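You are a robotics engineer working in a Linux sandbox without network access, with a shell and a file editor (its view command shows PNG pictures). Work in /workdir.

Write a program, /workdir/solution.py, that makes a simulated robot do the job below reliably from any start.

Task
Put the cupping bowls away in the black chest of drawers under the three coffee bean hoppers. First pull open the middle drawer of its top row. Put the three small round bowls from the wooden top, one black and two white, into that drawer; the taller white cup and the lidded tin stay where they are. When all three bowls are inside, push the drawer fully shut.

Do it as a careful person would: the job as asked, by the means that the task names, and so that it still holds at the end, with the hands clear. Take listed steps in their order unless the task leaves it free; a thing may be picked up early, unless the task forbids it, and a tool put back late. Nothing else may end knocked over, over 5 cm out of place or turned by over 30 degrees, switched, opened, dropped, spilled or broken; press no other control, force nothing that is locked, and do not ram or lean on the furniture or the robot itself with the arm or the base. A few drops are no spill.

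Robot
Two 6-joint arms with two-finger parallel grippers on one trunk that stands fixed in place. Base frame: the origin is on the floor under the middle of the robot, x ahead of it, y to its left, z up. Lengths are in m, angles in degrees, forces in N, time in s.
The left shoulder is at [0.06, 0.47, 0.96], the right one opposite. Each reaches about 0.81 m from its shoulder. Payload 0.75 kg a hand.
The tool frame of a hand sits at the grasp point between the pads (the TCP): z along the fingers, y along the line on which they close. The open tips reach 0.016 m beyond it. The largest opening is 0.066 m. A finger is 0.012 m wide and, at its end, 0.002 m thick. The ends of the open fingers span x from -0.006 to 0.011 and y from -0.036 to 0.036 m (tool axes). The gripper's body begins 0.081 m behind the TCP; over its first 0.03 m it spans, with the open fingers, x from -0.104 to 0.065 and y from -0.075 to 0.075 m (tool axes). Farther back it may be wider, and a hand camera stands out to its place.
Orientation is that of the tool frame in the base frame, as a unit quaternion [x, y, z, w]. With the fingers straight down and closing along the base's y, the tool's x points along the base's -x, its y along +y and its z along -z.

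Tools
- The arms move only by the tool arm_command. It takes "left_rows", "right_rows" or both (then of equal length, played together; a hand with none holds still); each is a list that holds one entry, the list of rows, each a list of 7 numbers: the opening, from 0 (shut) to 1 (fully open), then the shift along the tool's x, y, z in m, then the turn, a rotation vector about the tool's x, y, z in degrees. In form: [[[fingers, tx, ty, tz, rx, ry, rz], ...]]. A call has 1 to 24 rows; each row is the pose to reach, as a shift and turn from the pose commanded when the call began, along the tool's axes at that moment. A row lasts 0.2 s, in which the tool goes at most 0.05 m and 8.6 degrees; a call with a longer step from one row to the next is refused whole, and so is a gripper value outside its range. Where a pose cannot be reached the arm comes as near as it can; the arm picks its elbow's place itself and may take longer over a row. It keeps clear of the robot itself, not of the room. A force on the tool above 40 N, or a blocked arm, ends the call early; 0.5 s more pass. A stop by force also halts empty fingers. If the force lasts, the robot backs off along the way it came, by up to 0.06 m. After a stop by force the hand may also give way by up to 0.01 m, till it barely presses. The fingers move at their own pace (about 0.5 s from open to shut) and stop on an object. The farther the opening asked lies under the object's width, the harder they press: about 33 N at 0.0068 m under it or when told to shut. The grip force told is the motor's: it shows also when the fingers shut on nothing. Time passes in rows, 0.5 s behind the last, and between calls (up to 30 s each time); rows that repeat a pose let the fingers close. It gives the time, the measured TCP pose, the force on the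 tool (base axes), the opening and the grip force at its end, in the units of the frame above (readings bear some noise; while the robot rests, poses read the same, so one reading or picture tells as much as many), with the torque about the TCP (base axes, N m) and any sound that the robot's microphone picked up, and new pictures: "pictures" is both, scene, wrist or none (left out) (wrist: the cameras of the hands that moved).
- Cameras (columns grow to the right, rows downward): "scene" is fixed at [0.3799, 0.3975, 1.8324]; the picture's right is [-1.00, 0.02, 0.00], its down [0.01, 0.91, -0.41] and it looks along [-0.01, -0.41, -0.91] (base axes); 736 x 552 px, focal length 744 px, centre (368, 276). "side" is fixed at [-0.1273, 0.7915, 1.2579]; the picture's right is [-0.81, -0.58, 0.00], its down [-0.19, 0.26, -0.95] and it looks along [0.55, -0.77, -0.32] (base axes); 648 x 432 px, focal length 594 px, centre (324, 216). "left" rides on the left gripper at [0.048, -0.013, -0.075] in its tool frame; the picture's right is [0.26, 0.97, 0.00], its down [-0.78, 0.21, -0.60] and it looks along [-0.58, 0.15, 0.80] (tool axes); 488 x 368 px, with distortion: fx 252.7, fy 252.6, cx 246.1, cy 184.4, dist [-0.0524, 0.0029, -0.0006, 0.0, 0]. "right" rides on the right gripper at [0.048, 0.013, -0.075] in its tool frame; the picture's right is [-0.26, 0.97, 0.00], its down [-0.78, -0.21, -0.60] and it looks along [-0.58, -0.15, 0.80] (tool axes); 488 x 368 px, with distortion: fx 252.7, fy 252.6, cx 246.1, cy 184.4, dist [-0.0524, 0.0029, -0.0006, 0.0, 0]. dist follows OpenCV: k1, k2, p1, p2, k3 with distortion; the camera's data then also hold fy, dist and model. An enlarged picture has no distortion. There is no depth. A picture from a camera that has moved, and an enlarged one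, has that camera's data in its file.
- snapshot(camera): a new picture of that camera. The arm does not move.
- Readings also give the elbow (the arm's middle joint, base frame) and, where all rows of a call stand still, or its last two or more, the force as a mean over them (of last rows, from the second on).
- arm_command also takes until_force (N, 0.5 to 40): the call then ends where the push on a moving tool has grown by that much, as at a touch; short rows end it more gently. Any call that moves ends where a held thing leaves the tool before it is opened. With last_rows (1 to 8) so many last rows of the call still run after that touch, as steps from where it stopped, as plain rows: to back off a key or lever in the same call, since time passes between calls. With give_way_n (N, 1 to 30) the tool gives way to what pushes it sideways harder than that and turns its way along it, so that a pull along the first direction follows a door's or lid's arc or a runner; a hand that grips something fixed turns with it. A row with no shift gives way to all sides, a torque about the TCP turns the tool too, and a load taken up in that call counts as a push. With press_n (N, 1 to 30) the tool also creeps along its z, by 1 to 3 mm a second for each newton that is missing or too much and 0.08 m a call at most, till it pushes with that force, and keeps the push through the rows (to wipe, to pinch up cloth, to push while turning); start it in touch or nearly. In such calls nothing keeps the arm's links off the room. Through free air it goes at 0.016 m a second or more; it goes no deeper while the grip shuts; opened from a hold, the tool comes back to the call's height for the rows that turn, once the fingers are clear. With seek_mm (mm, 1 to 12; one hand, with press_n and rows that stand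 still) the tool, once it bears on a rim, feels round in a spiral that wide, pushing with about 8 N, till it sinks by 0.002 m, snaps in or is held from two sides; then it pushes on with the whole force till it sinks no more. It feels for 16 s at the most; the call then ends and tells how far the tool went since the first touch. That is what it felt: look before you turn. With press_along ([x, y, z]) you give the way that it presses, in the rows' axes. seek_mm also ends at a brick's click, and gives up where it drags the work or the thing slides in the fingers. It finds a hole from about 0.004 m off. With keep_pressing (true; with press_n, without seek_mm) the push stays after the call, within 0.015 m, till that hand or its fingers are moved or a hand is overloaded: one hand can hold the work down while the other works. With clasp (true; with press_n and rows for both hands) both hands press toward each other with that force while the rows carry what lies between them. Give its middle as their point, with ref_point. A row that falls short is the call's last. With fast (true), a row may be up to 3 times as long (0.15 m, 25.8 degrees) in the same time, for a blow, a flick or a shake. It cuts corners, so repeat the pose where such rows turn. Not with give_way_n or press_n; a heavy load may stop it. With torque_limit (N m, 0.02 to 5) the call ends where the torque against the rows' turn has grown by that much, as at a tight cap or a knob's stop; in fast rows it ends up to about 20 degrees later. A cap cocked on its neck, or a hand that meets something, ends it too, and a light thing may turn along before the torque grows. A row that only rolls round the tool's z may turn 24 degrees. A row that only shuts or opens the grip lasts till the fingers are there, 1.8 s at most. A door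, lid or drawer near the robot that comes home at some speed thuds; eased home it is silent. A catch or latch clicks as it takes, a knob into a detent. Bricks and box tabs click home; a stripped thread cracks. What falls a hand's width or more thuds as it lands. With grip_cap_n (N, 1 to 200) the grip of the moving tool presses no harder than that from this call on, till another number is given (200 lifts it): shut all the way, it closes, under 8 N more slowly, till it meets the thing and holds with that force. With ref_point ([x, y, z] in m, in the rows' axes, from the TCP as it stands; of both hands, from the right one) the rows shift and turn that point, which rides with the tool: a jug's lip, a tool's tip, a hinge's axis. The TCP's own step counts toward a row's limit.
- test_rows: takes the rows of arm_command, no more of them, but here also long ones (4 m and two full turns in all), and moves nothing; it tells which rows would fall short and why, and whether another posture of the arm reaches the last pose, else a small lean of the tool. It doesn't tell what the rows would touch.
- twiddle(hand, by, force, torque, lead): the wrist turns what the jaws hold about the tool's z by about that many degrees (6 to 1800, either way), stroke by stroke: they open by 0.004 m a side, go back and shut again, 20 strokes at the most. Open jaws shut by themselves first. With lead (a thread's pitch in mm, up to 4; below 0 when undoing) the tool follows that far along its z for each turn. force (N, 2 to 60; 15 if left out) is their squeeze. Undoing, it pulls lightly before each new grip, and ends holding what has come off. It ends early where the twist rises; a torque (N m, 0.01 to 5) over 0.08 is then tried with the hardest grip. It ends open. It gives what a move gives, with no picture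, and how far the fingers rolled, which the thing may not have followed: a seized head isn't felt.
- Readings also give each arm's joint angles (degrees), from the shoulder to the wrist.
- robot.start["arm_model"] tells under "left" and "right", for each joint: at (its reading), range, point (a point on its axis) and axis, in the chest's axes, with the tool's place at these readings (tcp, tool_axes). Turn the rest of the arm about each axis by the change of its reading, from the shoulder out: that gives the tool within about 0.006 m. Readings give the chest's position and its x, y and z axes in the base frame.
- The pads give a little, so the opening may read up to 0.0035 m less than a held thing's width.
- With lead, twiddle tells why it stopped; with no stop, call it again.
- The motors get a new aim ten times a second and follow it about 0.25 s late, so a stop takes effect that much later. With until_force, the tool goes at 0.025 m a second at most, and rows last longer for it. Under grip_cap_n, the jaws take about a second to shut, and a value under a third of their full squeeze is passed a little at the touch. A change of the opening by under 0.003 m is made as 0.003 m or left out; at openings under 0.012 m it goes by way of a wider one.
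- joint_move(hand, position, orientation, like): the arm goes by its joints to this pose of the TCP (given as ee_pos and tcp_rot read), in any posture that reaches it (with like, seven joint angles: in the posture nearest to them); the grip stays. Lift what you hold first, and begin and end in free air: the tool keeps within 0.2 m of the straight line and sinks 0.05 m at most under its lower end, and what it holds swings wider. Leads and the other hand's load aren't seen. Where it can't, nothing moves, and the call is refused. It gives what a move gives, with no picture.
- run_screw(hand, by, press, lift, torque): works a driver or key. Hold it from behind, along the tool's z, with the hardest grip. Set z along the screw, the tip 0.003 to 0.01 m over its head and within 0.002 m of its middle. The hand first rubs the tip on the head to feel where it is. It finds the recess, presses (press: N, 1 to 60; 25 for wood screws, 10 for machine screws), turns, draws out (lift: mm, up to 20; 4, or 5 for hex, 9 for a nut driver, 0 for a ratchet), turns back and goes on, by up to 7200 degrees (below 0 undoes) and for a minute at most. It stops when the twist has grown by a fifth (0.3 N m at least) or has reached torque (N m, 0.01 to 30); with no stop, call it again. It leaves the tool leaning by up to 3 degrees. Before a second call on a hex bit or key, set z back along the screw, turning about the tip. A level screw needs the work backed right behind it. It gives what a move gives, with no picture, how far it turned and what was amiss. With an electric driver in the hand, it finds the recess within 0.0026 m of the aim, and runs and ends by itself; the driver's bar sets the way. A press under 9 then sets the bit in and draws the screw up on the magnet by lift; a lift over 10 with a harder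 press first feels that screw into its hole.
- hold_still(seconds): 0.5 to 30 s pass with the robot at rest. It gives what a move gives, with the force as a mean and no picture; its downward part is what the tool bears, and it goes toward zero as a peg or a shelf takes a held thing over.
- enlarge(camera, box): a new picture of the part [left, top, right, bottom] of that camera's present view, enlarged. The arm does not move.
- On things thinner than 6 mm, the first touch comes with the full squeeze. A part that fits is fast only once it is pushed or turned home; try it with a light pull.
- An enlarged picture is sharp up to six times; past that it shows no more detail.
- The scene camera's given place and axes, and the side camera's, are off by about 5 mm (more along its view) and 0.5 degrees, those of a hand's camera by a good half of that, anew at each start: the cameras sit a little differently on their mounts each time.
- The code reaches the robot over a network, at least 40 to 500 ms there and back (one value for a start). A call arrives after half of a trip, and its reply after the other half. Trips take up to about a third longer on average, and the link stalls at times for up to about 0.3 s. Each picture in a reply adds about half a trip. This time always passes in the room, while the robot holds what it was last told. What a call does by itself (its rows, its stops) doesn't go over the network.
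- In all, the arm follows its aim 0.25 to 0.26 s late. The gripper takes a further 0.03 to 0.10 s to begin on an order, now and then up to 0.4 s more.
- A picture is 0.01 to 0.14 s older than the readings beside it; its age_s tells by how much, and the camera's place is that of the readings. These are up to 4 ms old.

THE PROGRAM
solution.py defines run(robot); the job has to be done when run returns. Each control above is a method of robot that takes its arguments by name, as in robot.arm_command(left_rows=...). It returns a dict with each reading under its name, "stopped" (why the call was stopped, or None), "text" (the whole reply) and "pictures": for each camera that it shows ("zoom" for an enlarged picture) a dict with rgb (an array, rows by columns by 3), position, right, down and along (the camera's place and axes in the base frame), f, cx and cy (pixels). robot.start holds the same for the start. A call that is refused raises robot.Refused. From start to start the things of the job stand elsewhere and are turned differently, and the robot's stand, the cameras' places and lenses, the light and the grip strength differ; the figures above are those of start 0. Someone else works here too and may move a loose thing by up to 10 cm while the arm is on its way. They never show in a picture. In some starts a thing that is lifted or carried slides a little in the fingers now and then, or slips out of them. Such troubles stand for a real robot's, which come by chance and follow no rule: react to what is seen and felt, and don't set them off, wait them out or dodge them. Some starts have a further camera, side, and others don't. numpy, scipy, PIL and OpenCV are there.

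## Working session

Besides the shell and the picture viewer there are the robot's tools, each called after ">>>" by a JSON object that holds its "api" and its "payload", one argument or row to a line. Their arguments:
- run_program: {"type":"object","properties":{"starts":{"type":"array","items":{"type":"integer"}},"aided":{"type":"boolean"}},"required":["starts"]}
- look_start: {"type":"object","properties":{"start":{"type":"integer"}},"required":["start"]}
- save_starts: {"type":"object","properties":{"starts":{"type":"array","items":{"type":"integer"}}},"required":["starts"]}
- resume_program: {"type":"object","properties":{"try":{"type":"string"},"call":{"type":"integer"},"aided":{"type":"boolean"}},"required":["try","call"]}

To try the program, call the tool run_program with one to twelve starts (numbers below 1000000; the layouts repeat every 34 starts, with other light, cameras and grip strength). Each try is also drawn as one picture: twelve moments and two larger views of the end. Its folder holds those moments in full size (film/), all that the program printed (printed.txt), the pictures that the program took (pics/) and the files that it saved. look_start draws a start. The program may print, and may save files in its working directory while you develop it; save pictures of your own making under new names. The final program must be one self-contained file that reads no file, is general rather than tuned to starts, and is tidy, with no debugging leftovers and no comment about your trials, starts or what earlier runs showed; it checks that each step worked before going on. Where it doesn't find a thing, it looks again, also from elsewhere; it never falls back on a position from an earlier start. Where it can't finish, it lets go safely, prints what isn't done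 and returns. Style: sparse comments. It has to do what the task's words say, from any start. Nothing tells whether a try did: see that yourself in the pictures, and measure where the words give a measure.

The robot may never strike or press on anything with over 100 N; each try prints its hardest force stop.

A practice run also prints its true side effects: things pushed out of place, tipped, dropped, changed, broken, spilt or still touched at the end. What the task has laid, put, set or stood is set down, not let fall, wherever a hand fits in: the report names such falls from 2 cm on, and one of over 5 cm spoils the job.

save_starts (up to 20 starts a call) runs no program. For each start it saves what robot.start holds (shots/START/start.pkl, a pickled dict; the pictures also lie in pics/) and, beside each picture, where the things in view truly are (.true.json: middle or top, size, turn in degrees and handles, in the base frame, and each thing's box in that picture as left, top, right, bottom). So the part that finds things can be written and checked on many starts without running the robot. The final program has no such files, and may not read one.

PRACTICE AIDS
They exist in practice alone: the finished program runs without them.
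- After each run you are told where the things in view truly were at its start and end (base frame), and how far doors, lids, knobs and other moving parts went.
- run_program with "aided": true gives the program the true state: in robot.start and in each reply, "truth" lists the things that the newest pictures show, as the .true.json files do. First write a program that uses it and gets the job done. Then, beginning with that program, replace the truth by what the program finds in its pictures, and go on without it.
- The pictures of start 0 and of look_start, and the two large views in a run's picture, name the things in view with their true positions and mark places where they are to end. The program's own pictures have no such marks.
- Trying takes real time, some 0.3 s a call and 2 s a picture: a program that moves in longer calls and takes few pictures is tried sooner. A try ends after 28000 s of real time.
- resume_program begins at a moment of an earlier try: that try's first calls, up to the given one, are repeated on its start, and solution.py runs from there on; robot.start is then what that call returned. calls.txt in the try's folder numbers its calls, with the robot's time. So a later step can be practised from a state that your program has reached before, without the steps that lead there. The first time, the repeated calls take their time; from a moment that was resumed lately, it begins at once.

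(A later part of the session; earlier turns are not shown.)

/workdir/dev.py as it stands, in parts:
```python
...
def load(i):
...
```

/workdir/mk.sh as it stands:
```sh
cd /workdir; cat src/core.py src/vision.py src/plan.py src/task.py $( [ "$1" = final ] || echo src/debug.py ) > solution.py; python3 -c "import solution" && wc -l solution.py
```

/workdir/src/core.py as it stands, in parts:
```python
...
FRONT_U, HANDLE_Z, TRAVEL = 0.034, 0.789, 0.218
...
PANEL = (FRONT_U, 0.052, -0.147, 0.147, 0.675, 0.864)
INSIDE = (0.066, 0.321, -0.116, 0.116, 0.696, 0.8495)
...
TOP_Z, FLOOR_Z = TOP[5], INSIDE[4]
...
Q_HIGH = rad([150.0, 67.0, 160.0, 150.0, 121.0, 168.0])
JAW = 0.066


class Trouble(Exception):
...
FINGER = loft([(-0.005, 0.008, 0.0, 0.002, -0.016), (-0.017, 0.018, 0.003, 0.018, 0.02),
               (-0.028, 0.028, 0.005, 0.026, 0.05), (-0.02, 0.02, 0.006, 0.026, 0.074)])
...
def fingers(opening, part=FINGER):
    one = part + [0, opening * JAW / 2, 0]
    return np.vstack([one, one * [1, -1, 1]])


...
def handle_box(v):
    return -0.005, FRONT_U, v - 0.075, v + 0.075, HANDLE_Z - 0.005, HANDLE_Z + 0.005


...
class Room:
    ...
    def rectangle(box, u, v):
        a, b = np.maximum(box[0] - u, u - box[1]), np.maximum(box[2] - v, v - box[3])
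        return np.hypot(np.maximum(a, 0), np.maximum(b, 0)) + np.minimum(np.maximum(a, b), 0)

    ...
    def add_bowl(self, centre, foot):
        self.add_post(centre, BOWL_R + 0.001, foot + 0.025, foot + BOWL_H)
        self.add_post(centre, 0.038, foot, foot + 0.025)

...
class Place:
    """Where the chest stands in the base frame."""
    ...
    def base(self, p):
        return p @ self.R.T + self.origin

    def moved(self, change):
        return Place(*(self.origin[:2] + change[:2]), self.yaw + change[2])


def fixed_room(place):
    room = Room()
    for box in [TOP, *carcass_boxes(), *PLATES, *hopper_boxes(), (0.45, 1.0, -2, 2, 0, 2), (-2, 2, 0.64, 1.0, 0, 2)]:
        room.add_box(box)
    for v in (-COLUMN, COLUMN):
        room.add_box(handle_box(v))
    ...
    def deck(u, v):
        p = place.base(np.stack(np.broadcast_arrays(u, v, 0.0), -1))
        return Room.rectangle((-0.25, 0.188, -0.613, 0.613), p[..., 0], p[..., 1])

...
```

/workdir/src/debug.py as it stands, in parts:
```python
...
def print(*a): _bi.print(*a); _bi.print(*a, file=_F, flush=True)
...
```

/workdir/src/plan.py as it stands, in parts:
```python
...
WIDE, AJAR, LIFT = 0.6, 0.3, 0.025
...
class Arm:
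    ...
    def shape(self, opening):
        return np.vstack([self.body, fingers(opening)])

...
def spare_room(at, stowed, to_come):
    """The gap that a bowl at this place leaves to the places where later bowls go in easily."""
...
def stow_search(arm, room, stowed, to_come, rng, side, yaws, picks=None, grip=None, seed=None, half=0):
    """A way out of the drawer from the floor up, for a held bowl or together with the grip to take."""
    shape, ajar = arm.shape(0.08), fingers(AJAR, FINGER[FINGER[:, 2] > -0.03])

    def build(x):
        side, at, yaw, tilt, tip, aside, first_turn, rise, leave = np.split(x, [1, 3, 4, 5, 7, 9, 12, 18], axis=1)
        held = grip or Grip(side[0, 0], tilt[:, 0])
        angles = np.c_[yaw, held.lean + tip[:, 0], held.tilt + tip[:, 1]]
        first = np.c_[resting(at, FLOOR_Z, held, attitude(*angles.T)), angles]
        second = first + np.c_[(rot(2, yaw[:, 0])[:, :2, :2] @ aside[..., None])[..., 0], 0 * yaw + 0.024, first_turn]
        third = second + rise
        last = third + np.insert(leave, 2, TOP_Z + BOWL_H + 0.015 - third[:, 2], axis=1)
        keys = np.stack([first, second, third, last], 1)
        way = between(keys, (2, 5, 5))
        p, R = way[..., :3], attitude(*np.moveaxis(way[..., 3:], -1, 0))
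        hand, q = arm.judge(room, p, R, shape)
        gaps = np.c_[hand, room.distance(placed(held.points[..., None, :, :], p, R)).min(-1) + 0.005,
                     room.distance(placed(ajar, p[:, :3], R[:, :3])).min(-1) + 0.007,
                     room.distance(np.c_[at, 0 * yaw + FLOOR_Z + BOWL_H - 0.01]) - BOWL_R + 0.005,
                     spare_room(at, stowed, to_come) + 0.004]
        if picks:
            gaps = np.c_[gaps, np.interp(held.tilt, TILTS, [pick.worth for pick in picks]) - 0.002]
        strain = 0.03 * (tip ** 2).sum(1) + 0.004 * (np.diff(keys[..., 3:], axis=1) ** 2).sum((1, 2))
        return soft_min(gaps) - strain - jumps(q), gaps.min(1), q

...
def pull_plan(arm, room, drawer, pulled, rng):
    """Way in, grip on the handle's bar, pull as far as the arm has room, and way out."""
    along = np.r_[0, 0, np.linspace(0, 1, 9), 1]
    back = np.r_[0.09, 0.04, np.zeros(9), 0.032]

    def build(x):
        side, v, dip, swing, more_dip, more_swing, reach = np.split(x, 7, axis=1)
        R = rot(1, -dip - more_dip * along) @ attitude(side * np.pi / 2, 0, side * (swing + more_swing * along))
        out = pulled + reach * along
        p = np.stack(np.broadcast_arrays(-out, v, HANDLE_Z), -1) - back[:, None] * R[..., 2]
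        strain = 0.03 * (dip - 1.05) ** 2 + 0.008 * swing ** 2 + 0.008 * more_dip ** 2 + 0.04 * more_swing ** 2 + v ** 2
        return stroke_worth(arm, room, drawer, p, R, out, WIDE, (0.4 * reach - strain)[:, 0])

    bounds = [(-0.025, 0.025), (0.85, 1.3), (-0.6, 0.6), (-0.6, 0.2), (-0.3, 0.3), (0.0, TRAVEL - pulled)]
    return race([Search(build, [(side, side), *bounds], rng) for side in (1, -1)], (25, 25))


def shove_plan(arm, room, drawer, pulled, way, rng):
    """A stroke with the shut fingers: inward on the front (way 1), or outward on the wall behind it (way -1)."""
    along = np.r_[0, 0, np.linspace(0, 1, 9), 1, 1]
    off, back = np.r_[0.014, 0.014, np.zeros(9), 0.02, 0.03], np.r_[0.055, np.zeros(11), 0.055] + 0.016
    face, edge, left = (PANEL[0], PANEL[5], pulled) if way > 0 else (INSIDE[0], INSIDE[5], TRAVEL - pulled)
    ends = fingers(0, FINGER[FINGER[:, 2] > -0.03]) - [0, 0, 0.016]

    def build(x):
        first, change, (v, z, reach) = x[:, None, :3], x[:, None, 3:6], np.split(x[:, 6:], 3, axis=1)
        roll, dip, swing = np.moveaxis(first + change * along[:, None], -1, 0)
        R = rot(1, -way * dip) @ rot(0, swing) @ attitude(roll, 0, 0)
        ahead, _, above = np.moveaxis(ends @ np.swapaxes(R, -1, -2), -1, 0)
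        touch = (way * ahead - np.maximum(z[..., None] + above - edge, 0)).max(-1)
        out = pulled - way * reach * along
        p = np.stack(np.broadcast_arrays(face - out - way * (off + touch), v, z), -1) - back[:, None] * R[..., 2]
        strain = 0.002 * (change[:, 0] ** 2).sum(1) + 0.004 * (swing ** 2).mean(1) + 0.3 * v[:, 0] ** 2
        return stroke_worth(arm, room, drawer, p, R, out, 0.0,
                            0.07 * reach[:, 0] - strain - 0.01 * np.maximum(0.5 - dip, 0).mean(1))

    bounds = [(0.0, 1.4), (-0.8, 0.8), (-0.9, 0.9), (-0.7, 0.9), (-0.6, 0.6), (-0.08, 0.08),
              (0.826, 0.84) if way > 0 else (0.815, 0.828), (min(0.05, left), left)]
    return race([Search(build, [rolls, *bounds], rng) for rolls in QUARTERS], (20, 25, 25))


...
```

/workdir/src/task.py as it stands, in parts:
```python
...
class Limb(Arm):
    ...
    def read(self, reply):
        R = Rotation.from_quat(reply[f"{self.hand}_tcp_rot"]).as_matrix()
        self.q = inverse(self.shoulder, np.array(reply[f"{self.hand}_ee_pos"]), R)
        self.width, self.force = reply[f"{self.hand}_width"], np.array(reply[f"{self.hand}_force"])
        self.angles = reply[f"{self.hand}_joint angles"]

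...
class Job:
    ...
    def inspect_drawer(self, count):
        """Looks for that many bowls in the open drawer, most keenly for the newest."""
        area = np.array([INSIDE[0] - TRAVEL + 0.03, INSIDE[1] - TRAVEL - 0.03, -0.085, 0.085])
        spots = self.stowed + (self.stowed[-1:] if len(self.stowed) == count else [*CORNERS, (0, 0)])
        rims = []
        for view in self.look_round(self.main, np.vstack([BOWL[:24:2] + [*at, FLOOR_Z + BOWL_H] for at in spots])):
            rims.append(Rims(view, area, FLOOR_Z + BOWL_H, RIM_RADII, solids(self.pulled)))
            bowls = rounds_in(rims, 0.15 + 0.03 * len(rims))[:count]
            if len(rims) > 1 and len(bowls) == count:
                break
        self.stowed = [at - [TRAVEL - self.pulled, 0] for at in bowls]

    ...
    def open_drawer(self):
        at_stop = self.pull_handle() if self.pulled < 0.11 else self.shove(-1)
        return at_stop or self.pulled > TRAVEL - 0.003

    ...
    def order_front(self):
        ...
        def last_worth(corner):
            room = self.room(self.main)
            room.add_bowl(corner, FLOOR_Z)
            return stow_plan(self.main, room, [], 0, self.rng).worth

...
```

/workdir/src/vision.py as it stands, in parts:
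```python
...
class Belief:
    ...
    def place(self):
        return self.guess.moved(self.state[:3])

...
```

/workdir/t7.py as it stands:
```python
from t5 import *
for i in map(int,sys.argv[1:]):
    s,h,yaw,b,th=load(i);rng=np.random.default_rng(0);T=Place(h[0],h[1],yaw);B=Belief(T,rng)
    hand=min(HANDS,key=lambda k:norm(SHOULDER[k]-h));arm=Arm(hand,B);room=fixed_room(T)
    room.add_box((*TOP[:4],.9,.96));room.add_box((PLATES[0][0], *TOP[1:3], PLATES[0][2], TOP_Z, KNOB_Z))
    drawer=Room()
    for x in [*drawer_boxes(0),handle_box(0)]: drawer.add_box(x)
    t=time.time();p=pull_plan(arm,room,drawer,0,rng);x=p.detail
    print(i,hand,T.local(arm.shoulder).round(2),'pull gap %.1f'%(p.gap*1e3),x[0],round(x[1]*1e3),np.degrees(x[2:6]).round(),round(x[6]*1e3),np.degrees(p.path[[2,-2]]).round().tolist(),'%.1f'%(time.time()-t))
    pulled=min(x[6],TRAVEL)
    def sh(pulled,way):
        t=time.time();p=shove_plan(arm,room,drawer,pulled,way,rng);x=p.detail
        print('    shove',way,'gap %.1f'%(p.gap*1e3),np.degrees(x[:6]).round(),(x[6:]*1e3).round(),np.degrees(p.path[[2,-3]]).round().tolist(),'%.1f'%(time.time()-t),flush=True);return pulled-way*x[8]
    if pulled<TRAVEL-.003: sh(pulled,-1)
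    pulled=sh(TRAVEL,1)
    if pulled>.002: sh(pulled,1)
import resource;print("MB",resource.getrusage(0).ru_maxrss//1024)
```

```bash
cd /workdir && grep -E "plan stow|stowed|STOW|TAKE|SHOVE" runs/018_start114/log.txt runs/018_start124/log.txt runs/018_start108/log.txt | cut -c1-170; grep -B3 -A28 "DRIVE -1" runs/018_start108/log.txt | cut -c1-170 | head -80
```

```text
runs/018_start114/log.txt:  75.7 SHOVE -1
runs/018_start114/log.txt: 109.2   plan stow_plan w 7 gap 11 [-1.0, 0.01, -0.01, 0.09, 0.8, 0.23, 0.01, -0.01, -0.01]
runs/018_start114/log.txt: 109.2 TAKE right 0 -1.0 0.799172710623927
runs/018_start114/log.txt: 128.9 STOW 2
runs/018_start114/log.txt: 161.6  stowed [[-5, -14]]
runs/018_start114/log.txt: 170.8   plan stow_plan w 5 gap 13 [1.0, -0.09, -0.06, 3.18, 0.25, -0.1, 0.01, 0.01, -0.0]
runs/018_start114/log.txt: 170.8   plan stow_plan w 8 gap 16 [-1.0, -0.08, 0.05, 3.09, 0.17, 0.15, 0.04, 0.01, -0.0]
runs/018_start114/log.txt: 170.8   plan stow_plan w 6 gap 14 [1.0, -0.09, -0.06, 3.49, 0.36, -0.01, 0.04, -0.0, 0.0]
runs/018_start114/log.txt: 170.8 TAKE right 0 1.0 0.364825770054191
runs/018_start114/log.txt: 200.5 STOW 1
runs/018_start114/log.txt: 235.3  stowed [[-93, -61], [-2, -14]]
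runs/018_start114/log.txt: 244.2   plan stow_plan w 9 gap 16 [-1.0, -0.08, 0.05, 3.07, 0.17, 0.18, 0.04, 0.01, 0.0]
runs/018_start114/log.txt: 244.2 TAKE right 0 -1.0 0.1747686676487653
runs/018_start114/log.txt: 269.8   plan stow_plan w 9 gap 16 [-1.0, -0.08, 0.05, 2.76, 0.28, 0.16, -0.03, -0.01, 0.0]
runs/018_start114/log.txt: 269.8 TAKE right 0 -1.0 0.2756406488377124
runs/018_start114/log.txt: 288.0 STOW 0
runs/018_start114/log.txt: 324.0  stowed [[-85, 54], [-94, -59], [-1, -16]]
runs/018_start114/log.txt: 324.0 SHOVE 1
runs/018_start124/log.txt:  84.6 SHOVE -1
runs/018_start124/log.txt: 116.3   plan stow_plan w 7 gap 11 [-1.0, 0.01, -0.01, 6.34, 0.81, 0.23, 0.01, -0.01, -0.01]
runs/018_start124/log.txt: 116.3 TAKE right 0 -1.0 0.8104845607756878
runs/018_start124/log.txt: 135.0 STOW 2
runs/018_start124/log.txt: 165.7  stowed [[-5, -18]]
runs/018_start124/log.txt: 174.8   plan stow_plan w 5 gap 12 [1.0, -0.09, -0.05, 3.2, 0.23, -0.13, -0.0, 0.0, -0.0]
runs/018_start124/log.txt: 174.8   plan stow_plan w 9 gap 16 [-1.0, -0.08, 0.05, 3.07, 0.2, 0.17, 0.02, 0.01, 0.01]
runs/018_start124/log.txt: 174.8   plan stow_plan w 6 gap 13 [1.0, -0.09, -0.06, 3.45, 0.35, -0.04, 0.01, -0.0, -0.0]
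runs/018_start124/log.txt: 174.8 TAKE right 0 1.0 0.35439514165079217
runs/018_start124/log.txt: 200.7 STOW 1
runs/018_start124/log.txt: 234.1  stowed [[-98, -64], [-4, -19]]
runs/018_start124/log.txt: 242.2   plan stow_plan w 10 gap 19 [-1.0, -0.08, 0.05, 2.75, 0.18, 0.19, 0.03, -0.0, 0.0]
runs/018_start124/log.txt: 242.2 TAKE right 0 -1.0 0.1793175791054565
runs/018_start124/log.txt: 263.1 STOW 0
runs/018_start124/log.txt: 295.6  stowed [[-81, 53], [-3, -20], [-98, -60]]
runs/018_start124/log.txt: 295.6 SHOVE 1
runs/018_start108/log.txt:  73.1 SHOVE -1
runs/018_start108/log.txt: 111.8   plan stow_plan w 9 gap 15 [-1.0, 0.0, 0.0, 0.81, 0.74, 0.1, 0.0, -0.0, -0.0]
runs/018_start108/log.txt: 111.8 TAKE left 0 -1.0 0.7415427882302731
runs/018_start108/log.txt: 138.6 STOW 2
runs/018_start108/log.txt: 169.6  stowed [[6, 4]]
runs/018_start108/log.txt: 178.5   plan stow_plan w 8 gap 16 [1.0, -0.08, -0.05, 3.2, 0.21, -0.15, 0.01, 0.01, -0.0]
runs/018_start108/log.txt: 178.5   plan stow_plan w 8 gap 16 [-1.0, -0.09, 0.05, 3.18, 0.19, 0.16, 0.0, 0.01, 0.01]
runs/018_start108/log.txt: 178.5   plan stow_plan w 10 gap 17 [-1.0, -0.09, 0.06, 2.79, 0.33, 0.01, 0.05, -0.0, 0.0]
runs/018_start108/log.txt: 206.3 TAKE right 0 1 0.5585053606381855
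runs/018_start108/log.txt: 252.5   plan stow_plan w 9 gap 16 [1.0, -0.08, -0.05, 3.18, 0.22, -0.16, -0.02, 0.0, -0.01]
runs/018_start108/log.txt: 252.5   plan stow_plan w 8 gap 16 [-1.0, -0.09, 0.05, 3.1, 0.17, 0.16, 0.03, 0.01, 0.01]
runs/018_start108/log.txt: 252.5   plan stow_plan w 10 gap 17 [-1.0, -0.09, 0.05, 2.96, 0.37, 0.04, -0.02, 0.0, 0.0]
runs/018_start108/log.txt: 252.5 TAKE left 0 -1.0 0.36901913460947977
runs/018_start108/log.txt: 278.8 STOW 1
runs/018_start108/log.txt: 315.8  stowed [[8, 5], [-88, 65]]
runs/018_start108/log.txt: 323.4   plan stow_plan w 11 gap 19 [1.0, -0.09, -0.04, 3.55, 0.25, -0.23, -0.02, -0.0, -0.0]
runs/018_start108/log.txt: 347.6 TAKE right 0 1 -0.5585053606381855
runs/018_start108/log.txt: 397.9   plan stow_plan w 11 gap 19 [1.0, -0.09, -0.04, 3.51, 0.27, -0.2, -0.03, -0.0, -0.0]
runs/018_start108/log.txt: 397.9 TAKE left 0 1.0 0.2666303752074143
runs/018_start108/log.txt: 425.9 STOW 0
runs/018_start108/log.txt: 454.9  stowed [[-94, -50], [6, 5], [-89, 60]]
runs/018_start108/log.txt: 454.9 SHOVE 1
runs/018_start108/log.txt: 481.1 SHOVE 1
  54.2    nudge at [-44, -10, 7897] aim [-115, -44, 7919] F [18, -6, 0] 
  55.2    nudge at [-76, -12, 7897] aim [-148, -44, 7919] F [16, -7, 0] 
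  56.3    nudge at [-123, -10, 7895] aim [-180, -44, 7919] F [13, -4, 0] 
  56.3 DRIVE -1
  60.2    mv l at [-119, 1, 787] err [0, 1, -2] [0, 0, 0] F [9, -10, -6] w 7 lead [-4, -17, 2, -10, -3, 8] 
  63.6    mv l at [-137, 1, 786] err [-3, 1, -3] [0, 1, 0] F [9, -12, -11] w 6 lead [-2, -20, 2, -1, 2, 4] 
  63.6   drive -> False
  64.7    anchor left lead [0, -7, -3, 1, 1, -2] 
  66.1    jaws 0.4 w 0.0262
  68.8    mv l at [-150, 1, 835] err [-2, 1, -3] [1, 1, 0] F [0, 2, -11] w 26 lead [-1, -20, -7, -1, 1, 1] 
  68.8 MEASURE_DRAWER 0.1370981228671656
  68.8   plan viewpoint w 1056 gap 35 [-1.06, -0.05, 1.81, 0.57, 1.64, 0.65]
  68.8    route ends [6, 35] ('gap', 6, 'len', 226) [-61, -3, 104, 33, 94, 37]
  73.1    mv l at [-141, 24, 1038] err [-1, 0, -2] [0, 0, 0] F [0, 0, -8] w 66 lead [4, -17, -13, -1, 8, 5] 
  73.1   look 5 left sc 88 chg [-1, 4, -1] [-5, 1, -3] pulled 140 place [435, 235] -0.1 off [3, -3, 4, -21, -10, -25]
  73.1 SHOVE -1
  73.1   plan shove_plan w 16 gap 14 [3.35, 0.07, 0.13, 0.15, 0.43, -0.01, -0.01, 0.83, 0.08]
  73.1    route ends [35, 21] ('gap', 21, 'len', 177) [-39, 22, 92, 6, 75, 131]
  80.6    mv l at [-41, -14, 900] err [3, 1, 2] [0, 0, -1] F [-13, 10, -1] w 0 lead [2, 0, -10, -5, -2, 0] 
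  80.6   look 6 left sc 6 chg [-3, 3, 0] [-6, -12, 2] pulled 140 place [435, 235] -0.1 off [3, -3, 4, -21, -10, -25]
  82.5    mv l at [-45, -16, 896] err [-2, -1, -3] [0, 0, 0] F [3, -3, 6] w 0 lead [-1, -1, -1, -2, 2, 0] 
  84.7    mv l at [-46, -9, 844] err [1, -1, 1] [0, 0, 0] F [1, -3, 6] w 0 lead [2, 0, 1, 3, -1, 1] 
  84.7 DRIVE -1
  87.9    mv l at [-123, -5, 843] err [1, 2, 0] [0, 0, 0] F [3, -2, 4] w 0 lead [0, -2, 4, -5, 2, -1] 
  92.0    mv l at [-141, -5, 842] err [-1, 2, 0] [0, 1, 0] F [4, -2, 4] w 0 lead [0, 1, 1, -4, 5, -2] 
  93.0    nudge at [-1427, -47, 8411] aim [-1459, -50, 8424] F [6, -3, 4] 
  94.0    nudge at [-1453, -35, 8394] aim [-1482, -50, 8424] F [8, -5, 4] 
  95.1    nudge at [-1465, -34, 8386] aim [-1504, -50, 8424] F [11, -5, 2] 
  96.2    nudge at [-1466, -31, 8376] aim [-1527, -50, 8424] F [20, -9, 1] 
  96.2   drive -> True
  98.6    mv l at [-91, -8, 884] err [0, 2, -1] [0, 0, 0] F [-15, 9, 1] w 0 lead [1, -1, -12, 1, 7, -1] 
  98.6 MEASURE_DRAWER 0.22495518599793768 0.218
  98.6   plan viewpoint w 985 gap 35 [-0.98, 0.35, 1.27, 0.7, 1.74, 2.21]
  98.6    route ends [27, 35] ('gap', 27, 'len', 184) [-56, 20, 73, 40, 99, 127]
 103.0    mv l at [-37, -46, 1050] err [-1, -2, -6] [1, 1, 0] F [0, 0, -9] w 66 lead [-2, -27, -7, 7, 1, -3] 
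 103.0   look 7 left sc 41 chg [-3, 2, 2] [0, -2, -1] pulled 218 place [435, 235] -0.1 off [2, -4, 5, -20, -10, -25]
 103.0 SURVEY left
 103.0   look 8 scene sc 109 chg [0, -3, 1] [2, 0, 0] pulled 218 place [435, 235] -0.1 off 
 103.0   plan viewpoint w 808 gap 35 [-1.01, 0.4, 1.02, 0.83, 1.03, 2.81]
 103.0    route ends [35, 35] ('gap', 35, 'len', 203) [-58, 23, 59, 47, 59, 161]
 111.8    mv l at [43, -197, 1153] err [1, 1, -4] [1, 0, 0] F [-14, 20, -10] w 66 lead [1, -1, -12, 1, -1, 3] 
 111.8   look 9 left sc 54 chg [0, -1, -3] [-1, -2, 1] pulled 218 place [435, 235] -0.1 off [2, -3, 4, -20, -10, -25]
 111.8     rounds [([0.51, 0.26], [61, -221]), ([0.37, 0.24], [190, -366]), ([0.37, 0.23], [66, -400])]
 111.8     rounds [([0.39, 0.22], [293, -308])]
 111.8  bowls [[61, -221], [66, -400], [190, -366]] tin [293, -308] base [[496, 14], [500, -165], [624, -131]]
 111.8   plan stow_plan w 9 gap 15 [-1.0, 0.0, 0.0, 0.81, 0.74, 0.1, 0.0, -0.0, -0.0]
 111.8 TAKE left 0 -1.0 0.7415427882302731
 111.8    route ends [35, 35] ('gap', 35, 'len', 137) [-54, 24, 76, 38, 52, -71]
 127.1    mv l at [37, -173, 1016] err [-1, 0, -1] [0, 0, 0] F [2, -4, 6] w 40 lead [2, -3, 2, -3, -4, -2] 
 127.1   look 10 left sc 23 chg [0, 1, -1] [0, 2, 2] pulled 218 place [435, 235] -0.1 off [3, -2, 3, -21, -10, -25]
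 127.1     near 0.32 [63, -223] moved [1, -3]
```

```bash
cd /workdir && cat > t10.py <<'E'
from lib import *
for i in range(34):
    s,h,yaw,b,th=load(i);T=Place(h[0],h[1],yaw)
    def xmin(p):
        c=[T.base(np.array([PANEL[0]-p,v,0.]))[0] for v in PANEL[2:4]]
        hb=[T.base(np.array([-0.005-p,v,0.]))[0] for v in (-.075,.075)]
        return round(min(c)*1e3),round(min(hb)*1e3)
    print(i,h[:2],round(np.degrees(yaw)),xmin(TRAVEL),xmin(.21))
E
python3 t10.py
```

```text
0 [0.435 0.235] 0 (251, 212) (259, 220)
1 [0.424 0.403] 45 (190, 213) (196, 219)
2 [ 0.544 -0.354] -45 (310, 333) (316, 339)
3 [0.485 0.185] 0 (301, 262) (309, 270)
4 [0.435 0.135] 0 (251, 212) (259, 220)
5 [ 0.544 -0.071] -45 (310, 333) (316, 339)
6 [0.435 0.235] 0 (251, 212) (259, 220)
7 [0.435 0.135] 0 (251, 212) (259, 220)
8 [0.435 0.235] 0 (251, 212) (259, 220)
9 [ 0.544 -0.141] -45 (310, 333) (316, 339)
10 [ 0.544 -0.142] -45 (310, 333) (316, 339)
11 [ 0.474 -0.283] -45 (240, 263) (246, 269)
12 [ 0.403 -0.424] -45 (169, 192) (175, 198)
13 [ 0.615 -0.283] -45 (381, 404) (387, 410)
14 [ 0.544 -0.071] -45 (310, 333) (316, 339)
15 [ 0.544 -0.212] -45 (310, 333) (316, 339)
16 [ 0.544 -0.283] -45 (310, 333) (316, 339)
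17 [ 0.544 -0.212] -45 (310, 333) (316, 339)
18 [ 0.474 -0.354] -45 (240, 263) (246, 269)
19 [ 0.544 -0.071] -45 (310, 333) (316, 339)
20 [ 0.544 -0.283] -45 (310, 333) (316, 339)
21 [ 0.544 -0.212] -45 (310, 333) (316, 339)
22 [ 0.403 -0.424] -45 (169, 192) (175, 198)
23 [ 0.544 -0.283] -45 (310, 333) (316, 339)
24 [0.435 0.135] 0 (251, 212) (259, 220)
25 [ 0.544 -0.212] -45 (310, 333) (316, 339)
26 [ 0.474 -0.495] -45 (240, 263) (246, 269)
27 [0.485 0.285] 0 (301, 262) (309, 270)
28 [ 0.544 -0.212] -45 (310, 333) (316, 339)
29 [0.535 0.335] 0 (351, 312) (359, 320)
30 [ 0.544 -0.071] -45 (310, 333) (316, 339)
31 [ 0.544 -0.212] -45 (310, 333) (316, 339)
32 [ 0.544 -0.283] -45 (310, 333) (316, 339)
33 [0.485 0.285] 0 (301, 262) (309, 270)
```

```bash
cd /workdir && rm -rf src_bak3 && cp -r src src_bak3 && python3 - <<'E'
import re
def sub(path, pairs):
    s=open(path).read()
    for a,b in pairs:
        assert s.count(a)==1,(path,a,s.count(a))
        s=s.replace(a,b)
    open(path,'w').write(s)
sub('src/core.py',[
('JAW = 0.066\n','JAW = 0.066\nDECK = (-0.24, 0.175, -0.603, 0.603)\n'),
('Room.rectangle((-0.25, 0.188, -0.613, 0.613), p[..., 0], p[..., 1])','Room.rectangle(DECK, p[..., 0], p[..., 1]) - 0.012'),
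('''        return Place(*(self.origin[:2] + change[:2]), self.yaw + change[2])
''','''        return Place(*(self.origin[:2] + change[:2]), self.yaw + change[2])

    @property
    def widest(self):
        """How far the drawer may come out: to its stop, or till it nears the robot's deck."""
        tips = np.array([(box[0], v, 0.0) for box in (PANEL, handle_box(0)) for v in box[2:4]])
        return min(TRAVEL, (self.base(tips)[:, 0].min() - DECK[1] - 0.003) / np.cos(self.yaw))
'''),
])
sub('src/plan.py',[
('(0.0, TRAVEL - pulled)]','(0.0, left)]'),
('''    back = np.r_[0.09, 0.04, np.zeros(9), 0.032]
''','''    back, left = np.r_[0.09, 0.04, np.zeros(9), 0.032], arm.belief.place.widest - pulled
'''),
('''    face, edge, left = (PANEL[0], PANEL[5], pulled) if way > 0 else (INSIDE[0], INSIDE[5], TRAVEL - pulled)
''','''    face, edge = (PANEL[0], PANEL[5]) if way > 0 else (INSIDE[0], INSIDE[5])
    left = pulled if way > 0 else arm.belief.place.widest - pulled
'''),
('''    shape, ajar = arm.shape(0.08), fingers(AJAR, FINGER[FINGER[:, 2] > -0.03])
''','''    shape, ajar = arm.shape(0.08), fingers(AJAR, FINGER[FINGER[:, 2] > -0.03])
    short = [TRAVEL - arm.belief.place.widest, 0]
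'''),
('spare_room(at, stowed, to_come) + 0.004]','spare_room(at - short, stowed, to_come) + 0.004]'),
])
sub('src/task.py',[
('return at_stop or self.pulled > TRAVEL - 0.003','return at_stop or self.pulled > self.belief.place.widest - 0.005'),
('room.add_bowl(corner, FLOOR_Z)','room.add_bowl(corner + [TRAVEL - self.pulled, 0], FLOOR_Z)'),
('spots = self.stowed + (','spots = self.stowed + ('),
])
E
cat t5.py t6.py | head -90
```

```text
from lib import *
def setup(i):
    s,h,yaw,b,th=load(i);rng=np.random.default_rng(0);T=Place(h[0],h[1],yaw);B=Belief(T,rng)
    tb=list(T.local(np.array(b))[:,:2]);hand=min(HANDS,key=lambda k:norm(SHOULDER[k]-h))
    room=fixed_room(T)
    for x in drawer_boxes(TRAVEL): room.add_box(x)
    return s,T,B,tb,Arm(hand,B),room,rng
def pr(n,p,t):
    x=p.detail;print('  ',n,int(x[0]),'w %.1f gap %.1f'%(p.worth*1e3,p.gap*1e3),(x[1:3]*1e3).round(),np.degrees(x[3:7]).round(),(x[7:9]*1e3).round(),np.degrees(x[9:12]).round(),(x[12:15]*1e3).round(),np.degrees(x[15:18]).round(),np.degrees(x[20:]).round(),'%.1fs'%(time.time()-t),flush=True)
if __name__=='__main__':
  for i in map(int,sys.argv[1:]):
    s,T,B,tb,arm,room,rng=setup(i)
    print(i,arm.hand,T.local(arm.shoulder).round(2))
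    t=time.time();p=stow_plan(arm,room,[],2,rng);pr(2,p,t);a=p.detail[1:3];room.add_bowl(a,FLOOR_Z)
    for half in (1,-1):
        t=time.time();p=stow_plan(arm,room,[a],1,rng,half=half);pr(1,p,t);b=p.detail[1:3];r2=room.copy();r2.add_bowl(b,FLOOR_Z)
        t=time.time();p=stow_plan(arm,r2,[a,b],0,rng);pr(0,p,t)
from lib import *
Q=[];M={h:[] for h in HANDS}
for i in STARTS:
    s,h,yaw,b,th=load(i)
    for k in HANDS:
        p=np.array(s[k+'_ee_pos']);R=Rotation.from_quat(s[k+'_tcp_rot']).as_matrix()
        q=inverse(SHOULDER[k],p,R);Q.append(np.r_[np.degrees(q-qread(s,k)),np.degrees(q),p])
        v=View(s['pictures'][k]);M[k].append(np.r_[(v.p-p)@R,(R.T@v.R).ravel()])
Q=np.array(Q);print(abs(Q[:,:6]).max(0).round(2));
for k in (0,1): print(Q[k::2,6:].min(0).round(2),Q[k::2,6:].max(0).round(2))
for k in HANDS: print(np.mean(M[k],0).round(4),np.std(M[k],0).max())
s,h,yaw,b,th=load(0);t=time.time();r=fixed_room(Place(h[0],h[1],yaw));print(time.time()-t);t=time.time();r.copy();print(time.time()-t)
print(s['text'][:1500]);print(s.keys())
```

```bash
cd /workdir && sed -i 's/    left = pulled if way > 0 else arm.belief.place.widest - pulled/    left = pulled if way > 0 else max(arm.belief.place.widest - pulled, 0)/' src/plan.py && sed -i 's/for x in drawer_boxes(TRAVEL): room.add_box(x)/for x in drawer_boxes(T.widest): room.add_box(x)/; s/stow_plan(arm,room,\[a\],1/stow_plan(arm,room,[a-[TRAVEL-T.widest,0]],1/; s/print(i,arm.hand,/print(i,T.widest,arm.hand,/' t5.py && python3 t5.py 12 1 && python3 t7.py 12
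```

```text
12 0.20519805153394646 right [-0.21 -0.28  0.96]
   2 1 w 6.9 gap 11.0 [14.  1.] [ -2.  45. -13.   3.] [-18.   2.] [ -3.  -3. -11.] [-45. -10.  88.] [  5.  -1. -14.] [0. 1. 2.] 5.8s
   1 -1 w 9.6 gap 17.0 [-80.  55.] [160.  18.   2.   1.] [-4. -1.] [ 1. -3. -3.] [  1. -15.  85.] [-7. -4. -7.] [-0. -2.  3.] 6.0s
   0 1 w 6.4 gap 15.0 [-79. -50.] [185.   7. -10.   3.] [ 5. -2.] [ -2.  -3. -11.] [ 9. 27. 87.] [  6.   1. -10.] [2. 4. 0.] 6.0s
   1 1 w 8.1 gap 16.0 [-80. -54.] [186.  18.  -5.  -2.] [ 2. -6.] [  5.   4. -11.] [ 9. 10. 90.] [  1.   2. -10.] [ 0. -2. -3.] 6.2s
   0 -1 w 6.7 gap 13.0 [-78.  54.] [157.  12.  10.   0.] [-3.  5.] [-0.  1.  1.] [ -2. -15.  90.] [-5. -1. -6.] [-3.  2.  2.] 4.5s
1 0.218 left [-0.21  0.3   0.96]
   2 -1 w 8.9 gap 13.5 [ 1. -0.] [362.  41.  13.   5.] [-5. -3.] [  5.  -0. -11.] [-51. -16.  80.] [-4.  2. -9.] [-3.  2.  8.] 4.5s
   1 -1 w 10.1 gap 18.0 [-92.  56.] [158.  20.   2.   2.] [-3.  1.] [ 2. -2. -3.] [  4. -13.  74.] [ -4.  -6. -10.] [ 3. -0.  1.] 4.4s
   0 1 w 7.9 gap 16.0 [-93. -50.] [208.  20. -11.   1.] [-5. -2.] [-5. -1.  0.] [ 6. 16. 87.] [ 5.  3. -4.] [ 2. -1. -1.] 4.3s
   1 1 w 10.6 gap 16.5 [-91. -54.] [202.  22.  -3.   1.] [-1. -3.] [-0.  1.  1.] [ 9. 13. 90.] [ 8.  3. -4.] [-0.  0. -0.] 4.2s
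   0 -1 w 6.8 gap 15.0 [-90.  51.] [182.  12.   9.  -1.] [3. 1.] [ 0. -1. -9.] [ 10. -28.  86.] [-5.  1. -3.] [ 1. -1.  0.] 4.2s
12 right [-0.21 -0.28  0.96] pull gap 20.0 -1.0 25 [ 60. -23. -18.  -4.] 205 [[37.0, 41.0, 111.0, -61.0, 74.0, -130.0], [61.0, 37.0, 106.0, -27.0, 80.0, -137.0]] 1.5
    shove -1 gap 18.5 [152.  19.  -4.  -3.  -6.  -0.] [ -0. 828.   0.] [[18.0, 11.0, 124.0, 17.0, 59.0, -100.0], [21.0, 9.0, 125.0, 12.0, 56.0, -91.0]] 3.6
    shove 1 gap 20.5 [ -3.  51. -11.   2.  27.   5.] [ 17. 826. 218.] [[68.0, 26.0, 118.0, -40.0, 77.0, 146.0], [39.0, 38.0, 126.0, -86.0, 79.0, 163.0]] 3.7
MB 132
```

```bash
cd /workdir && sh mk.sh
```

```text
1613 solution.py
```

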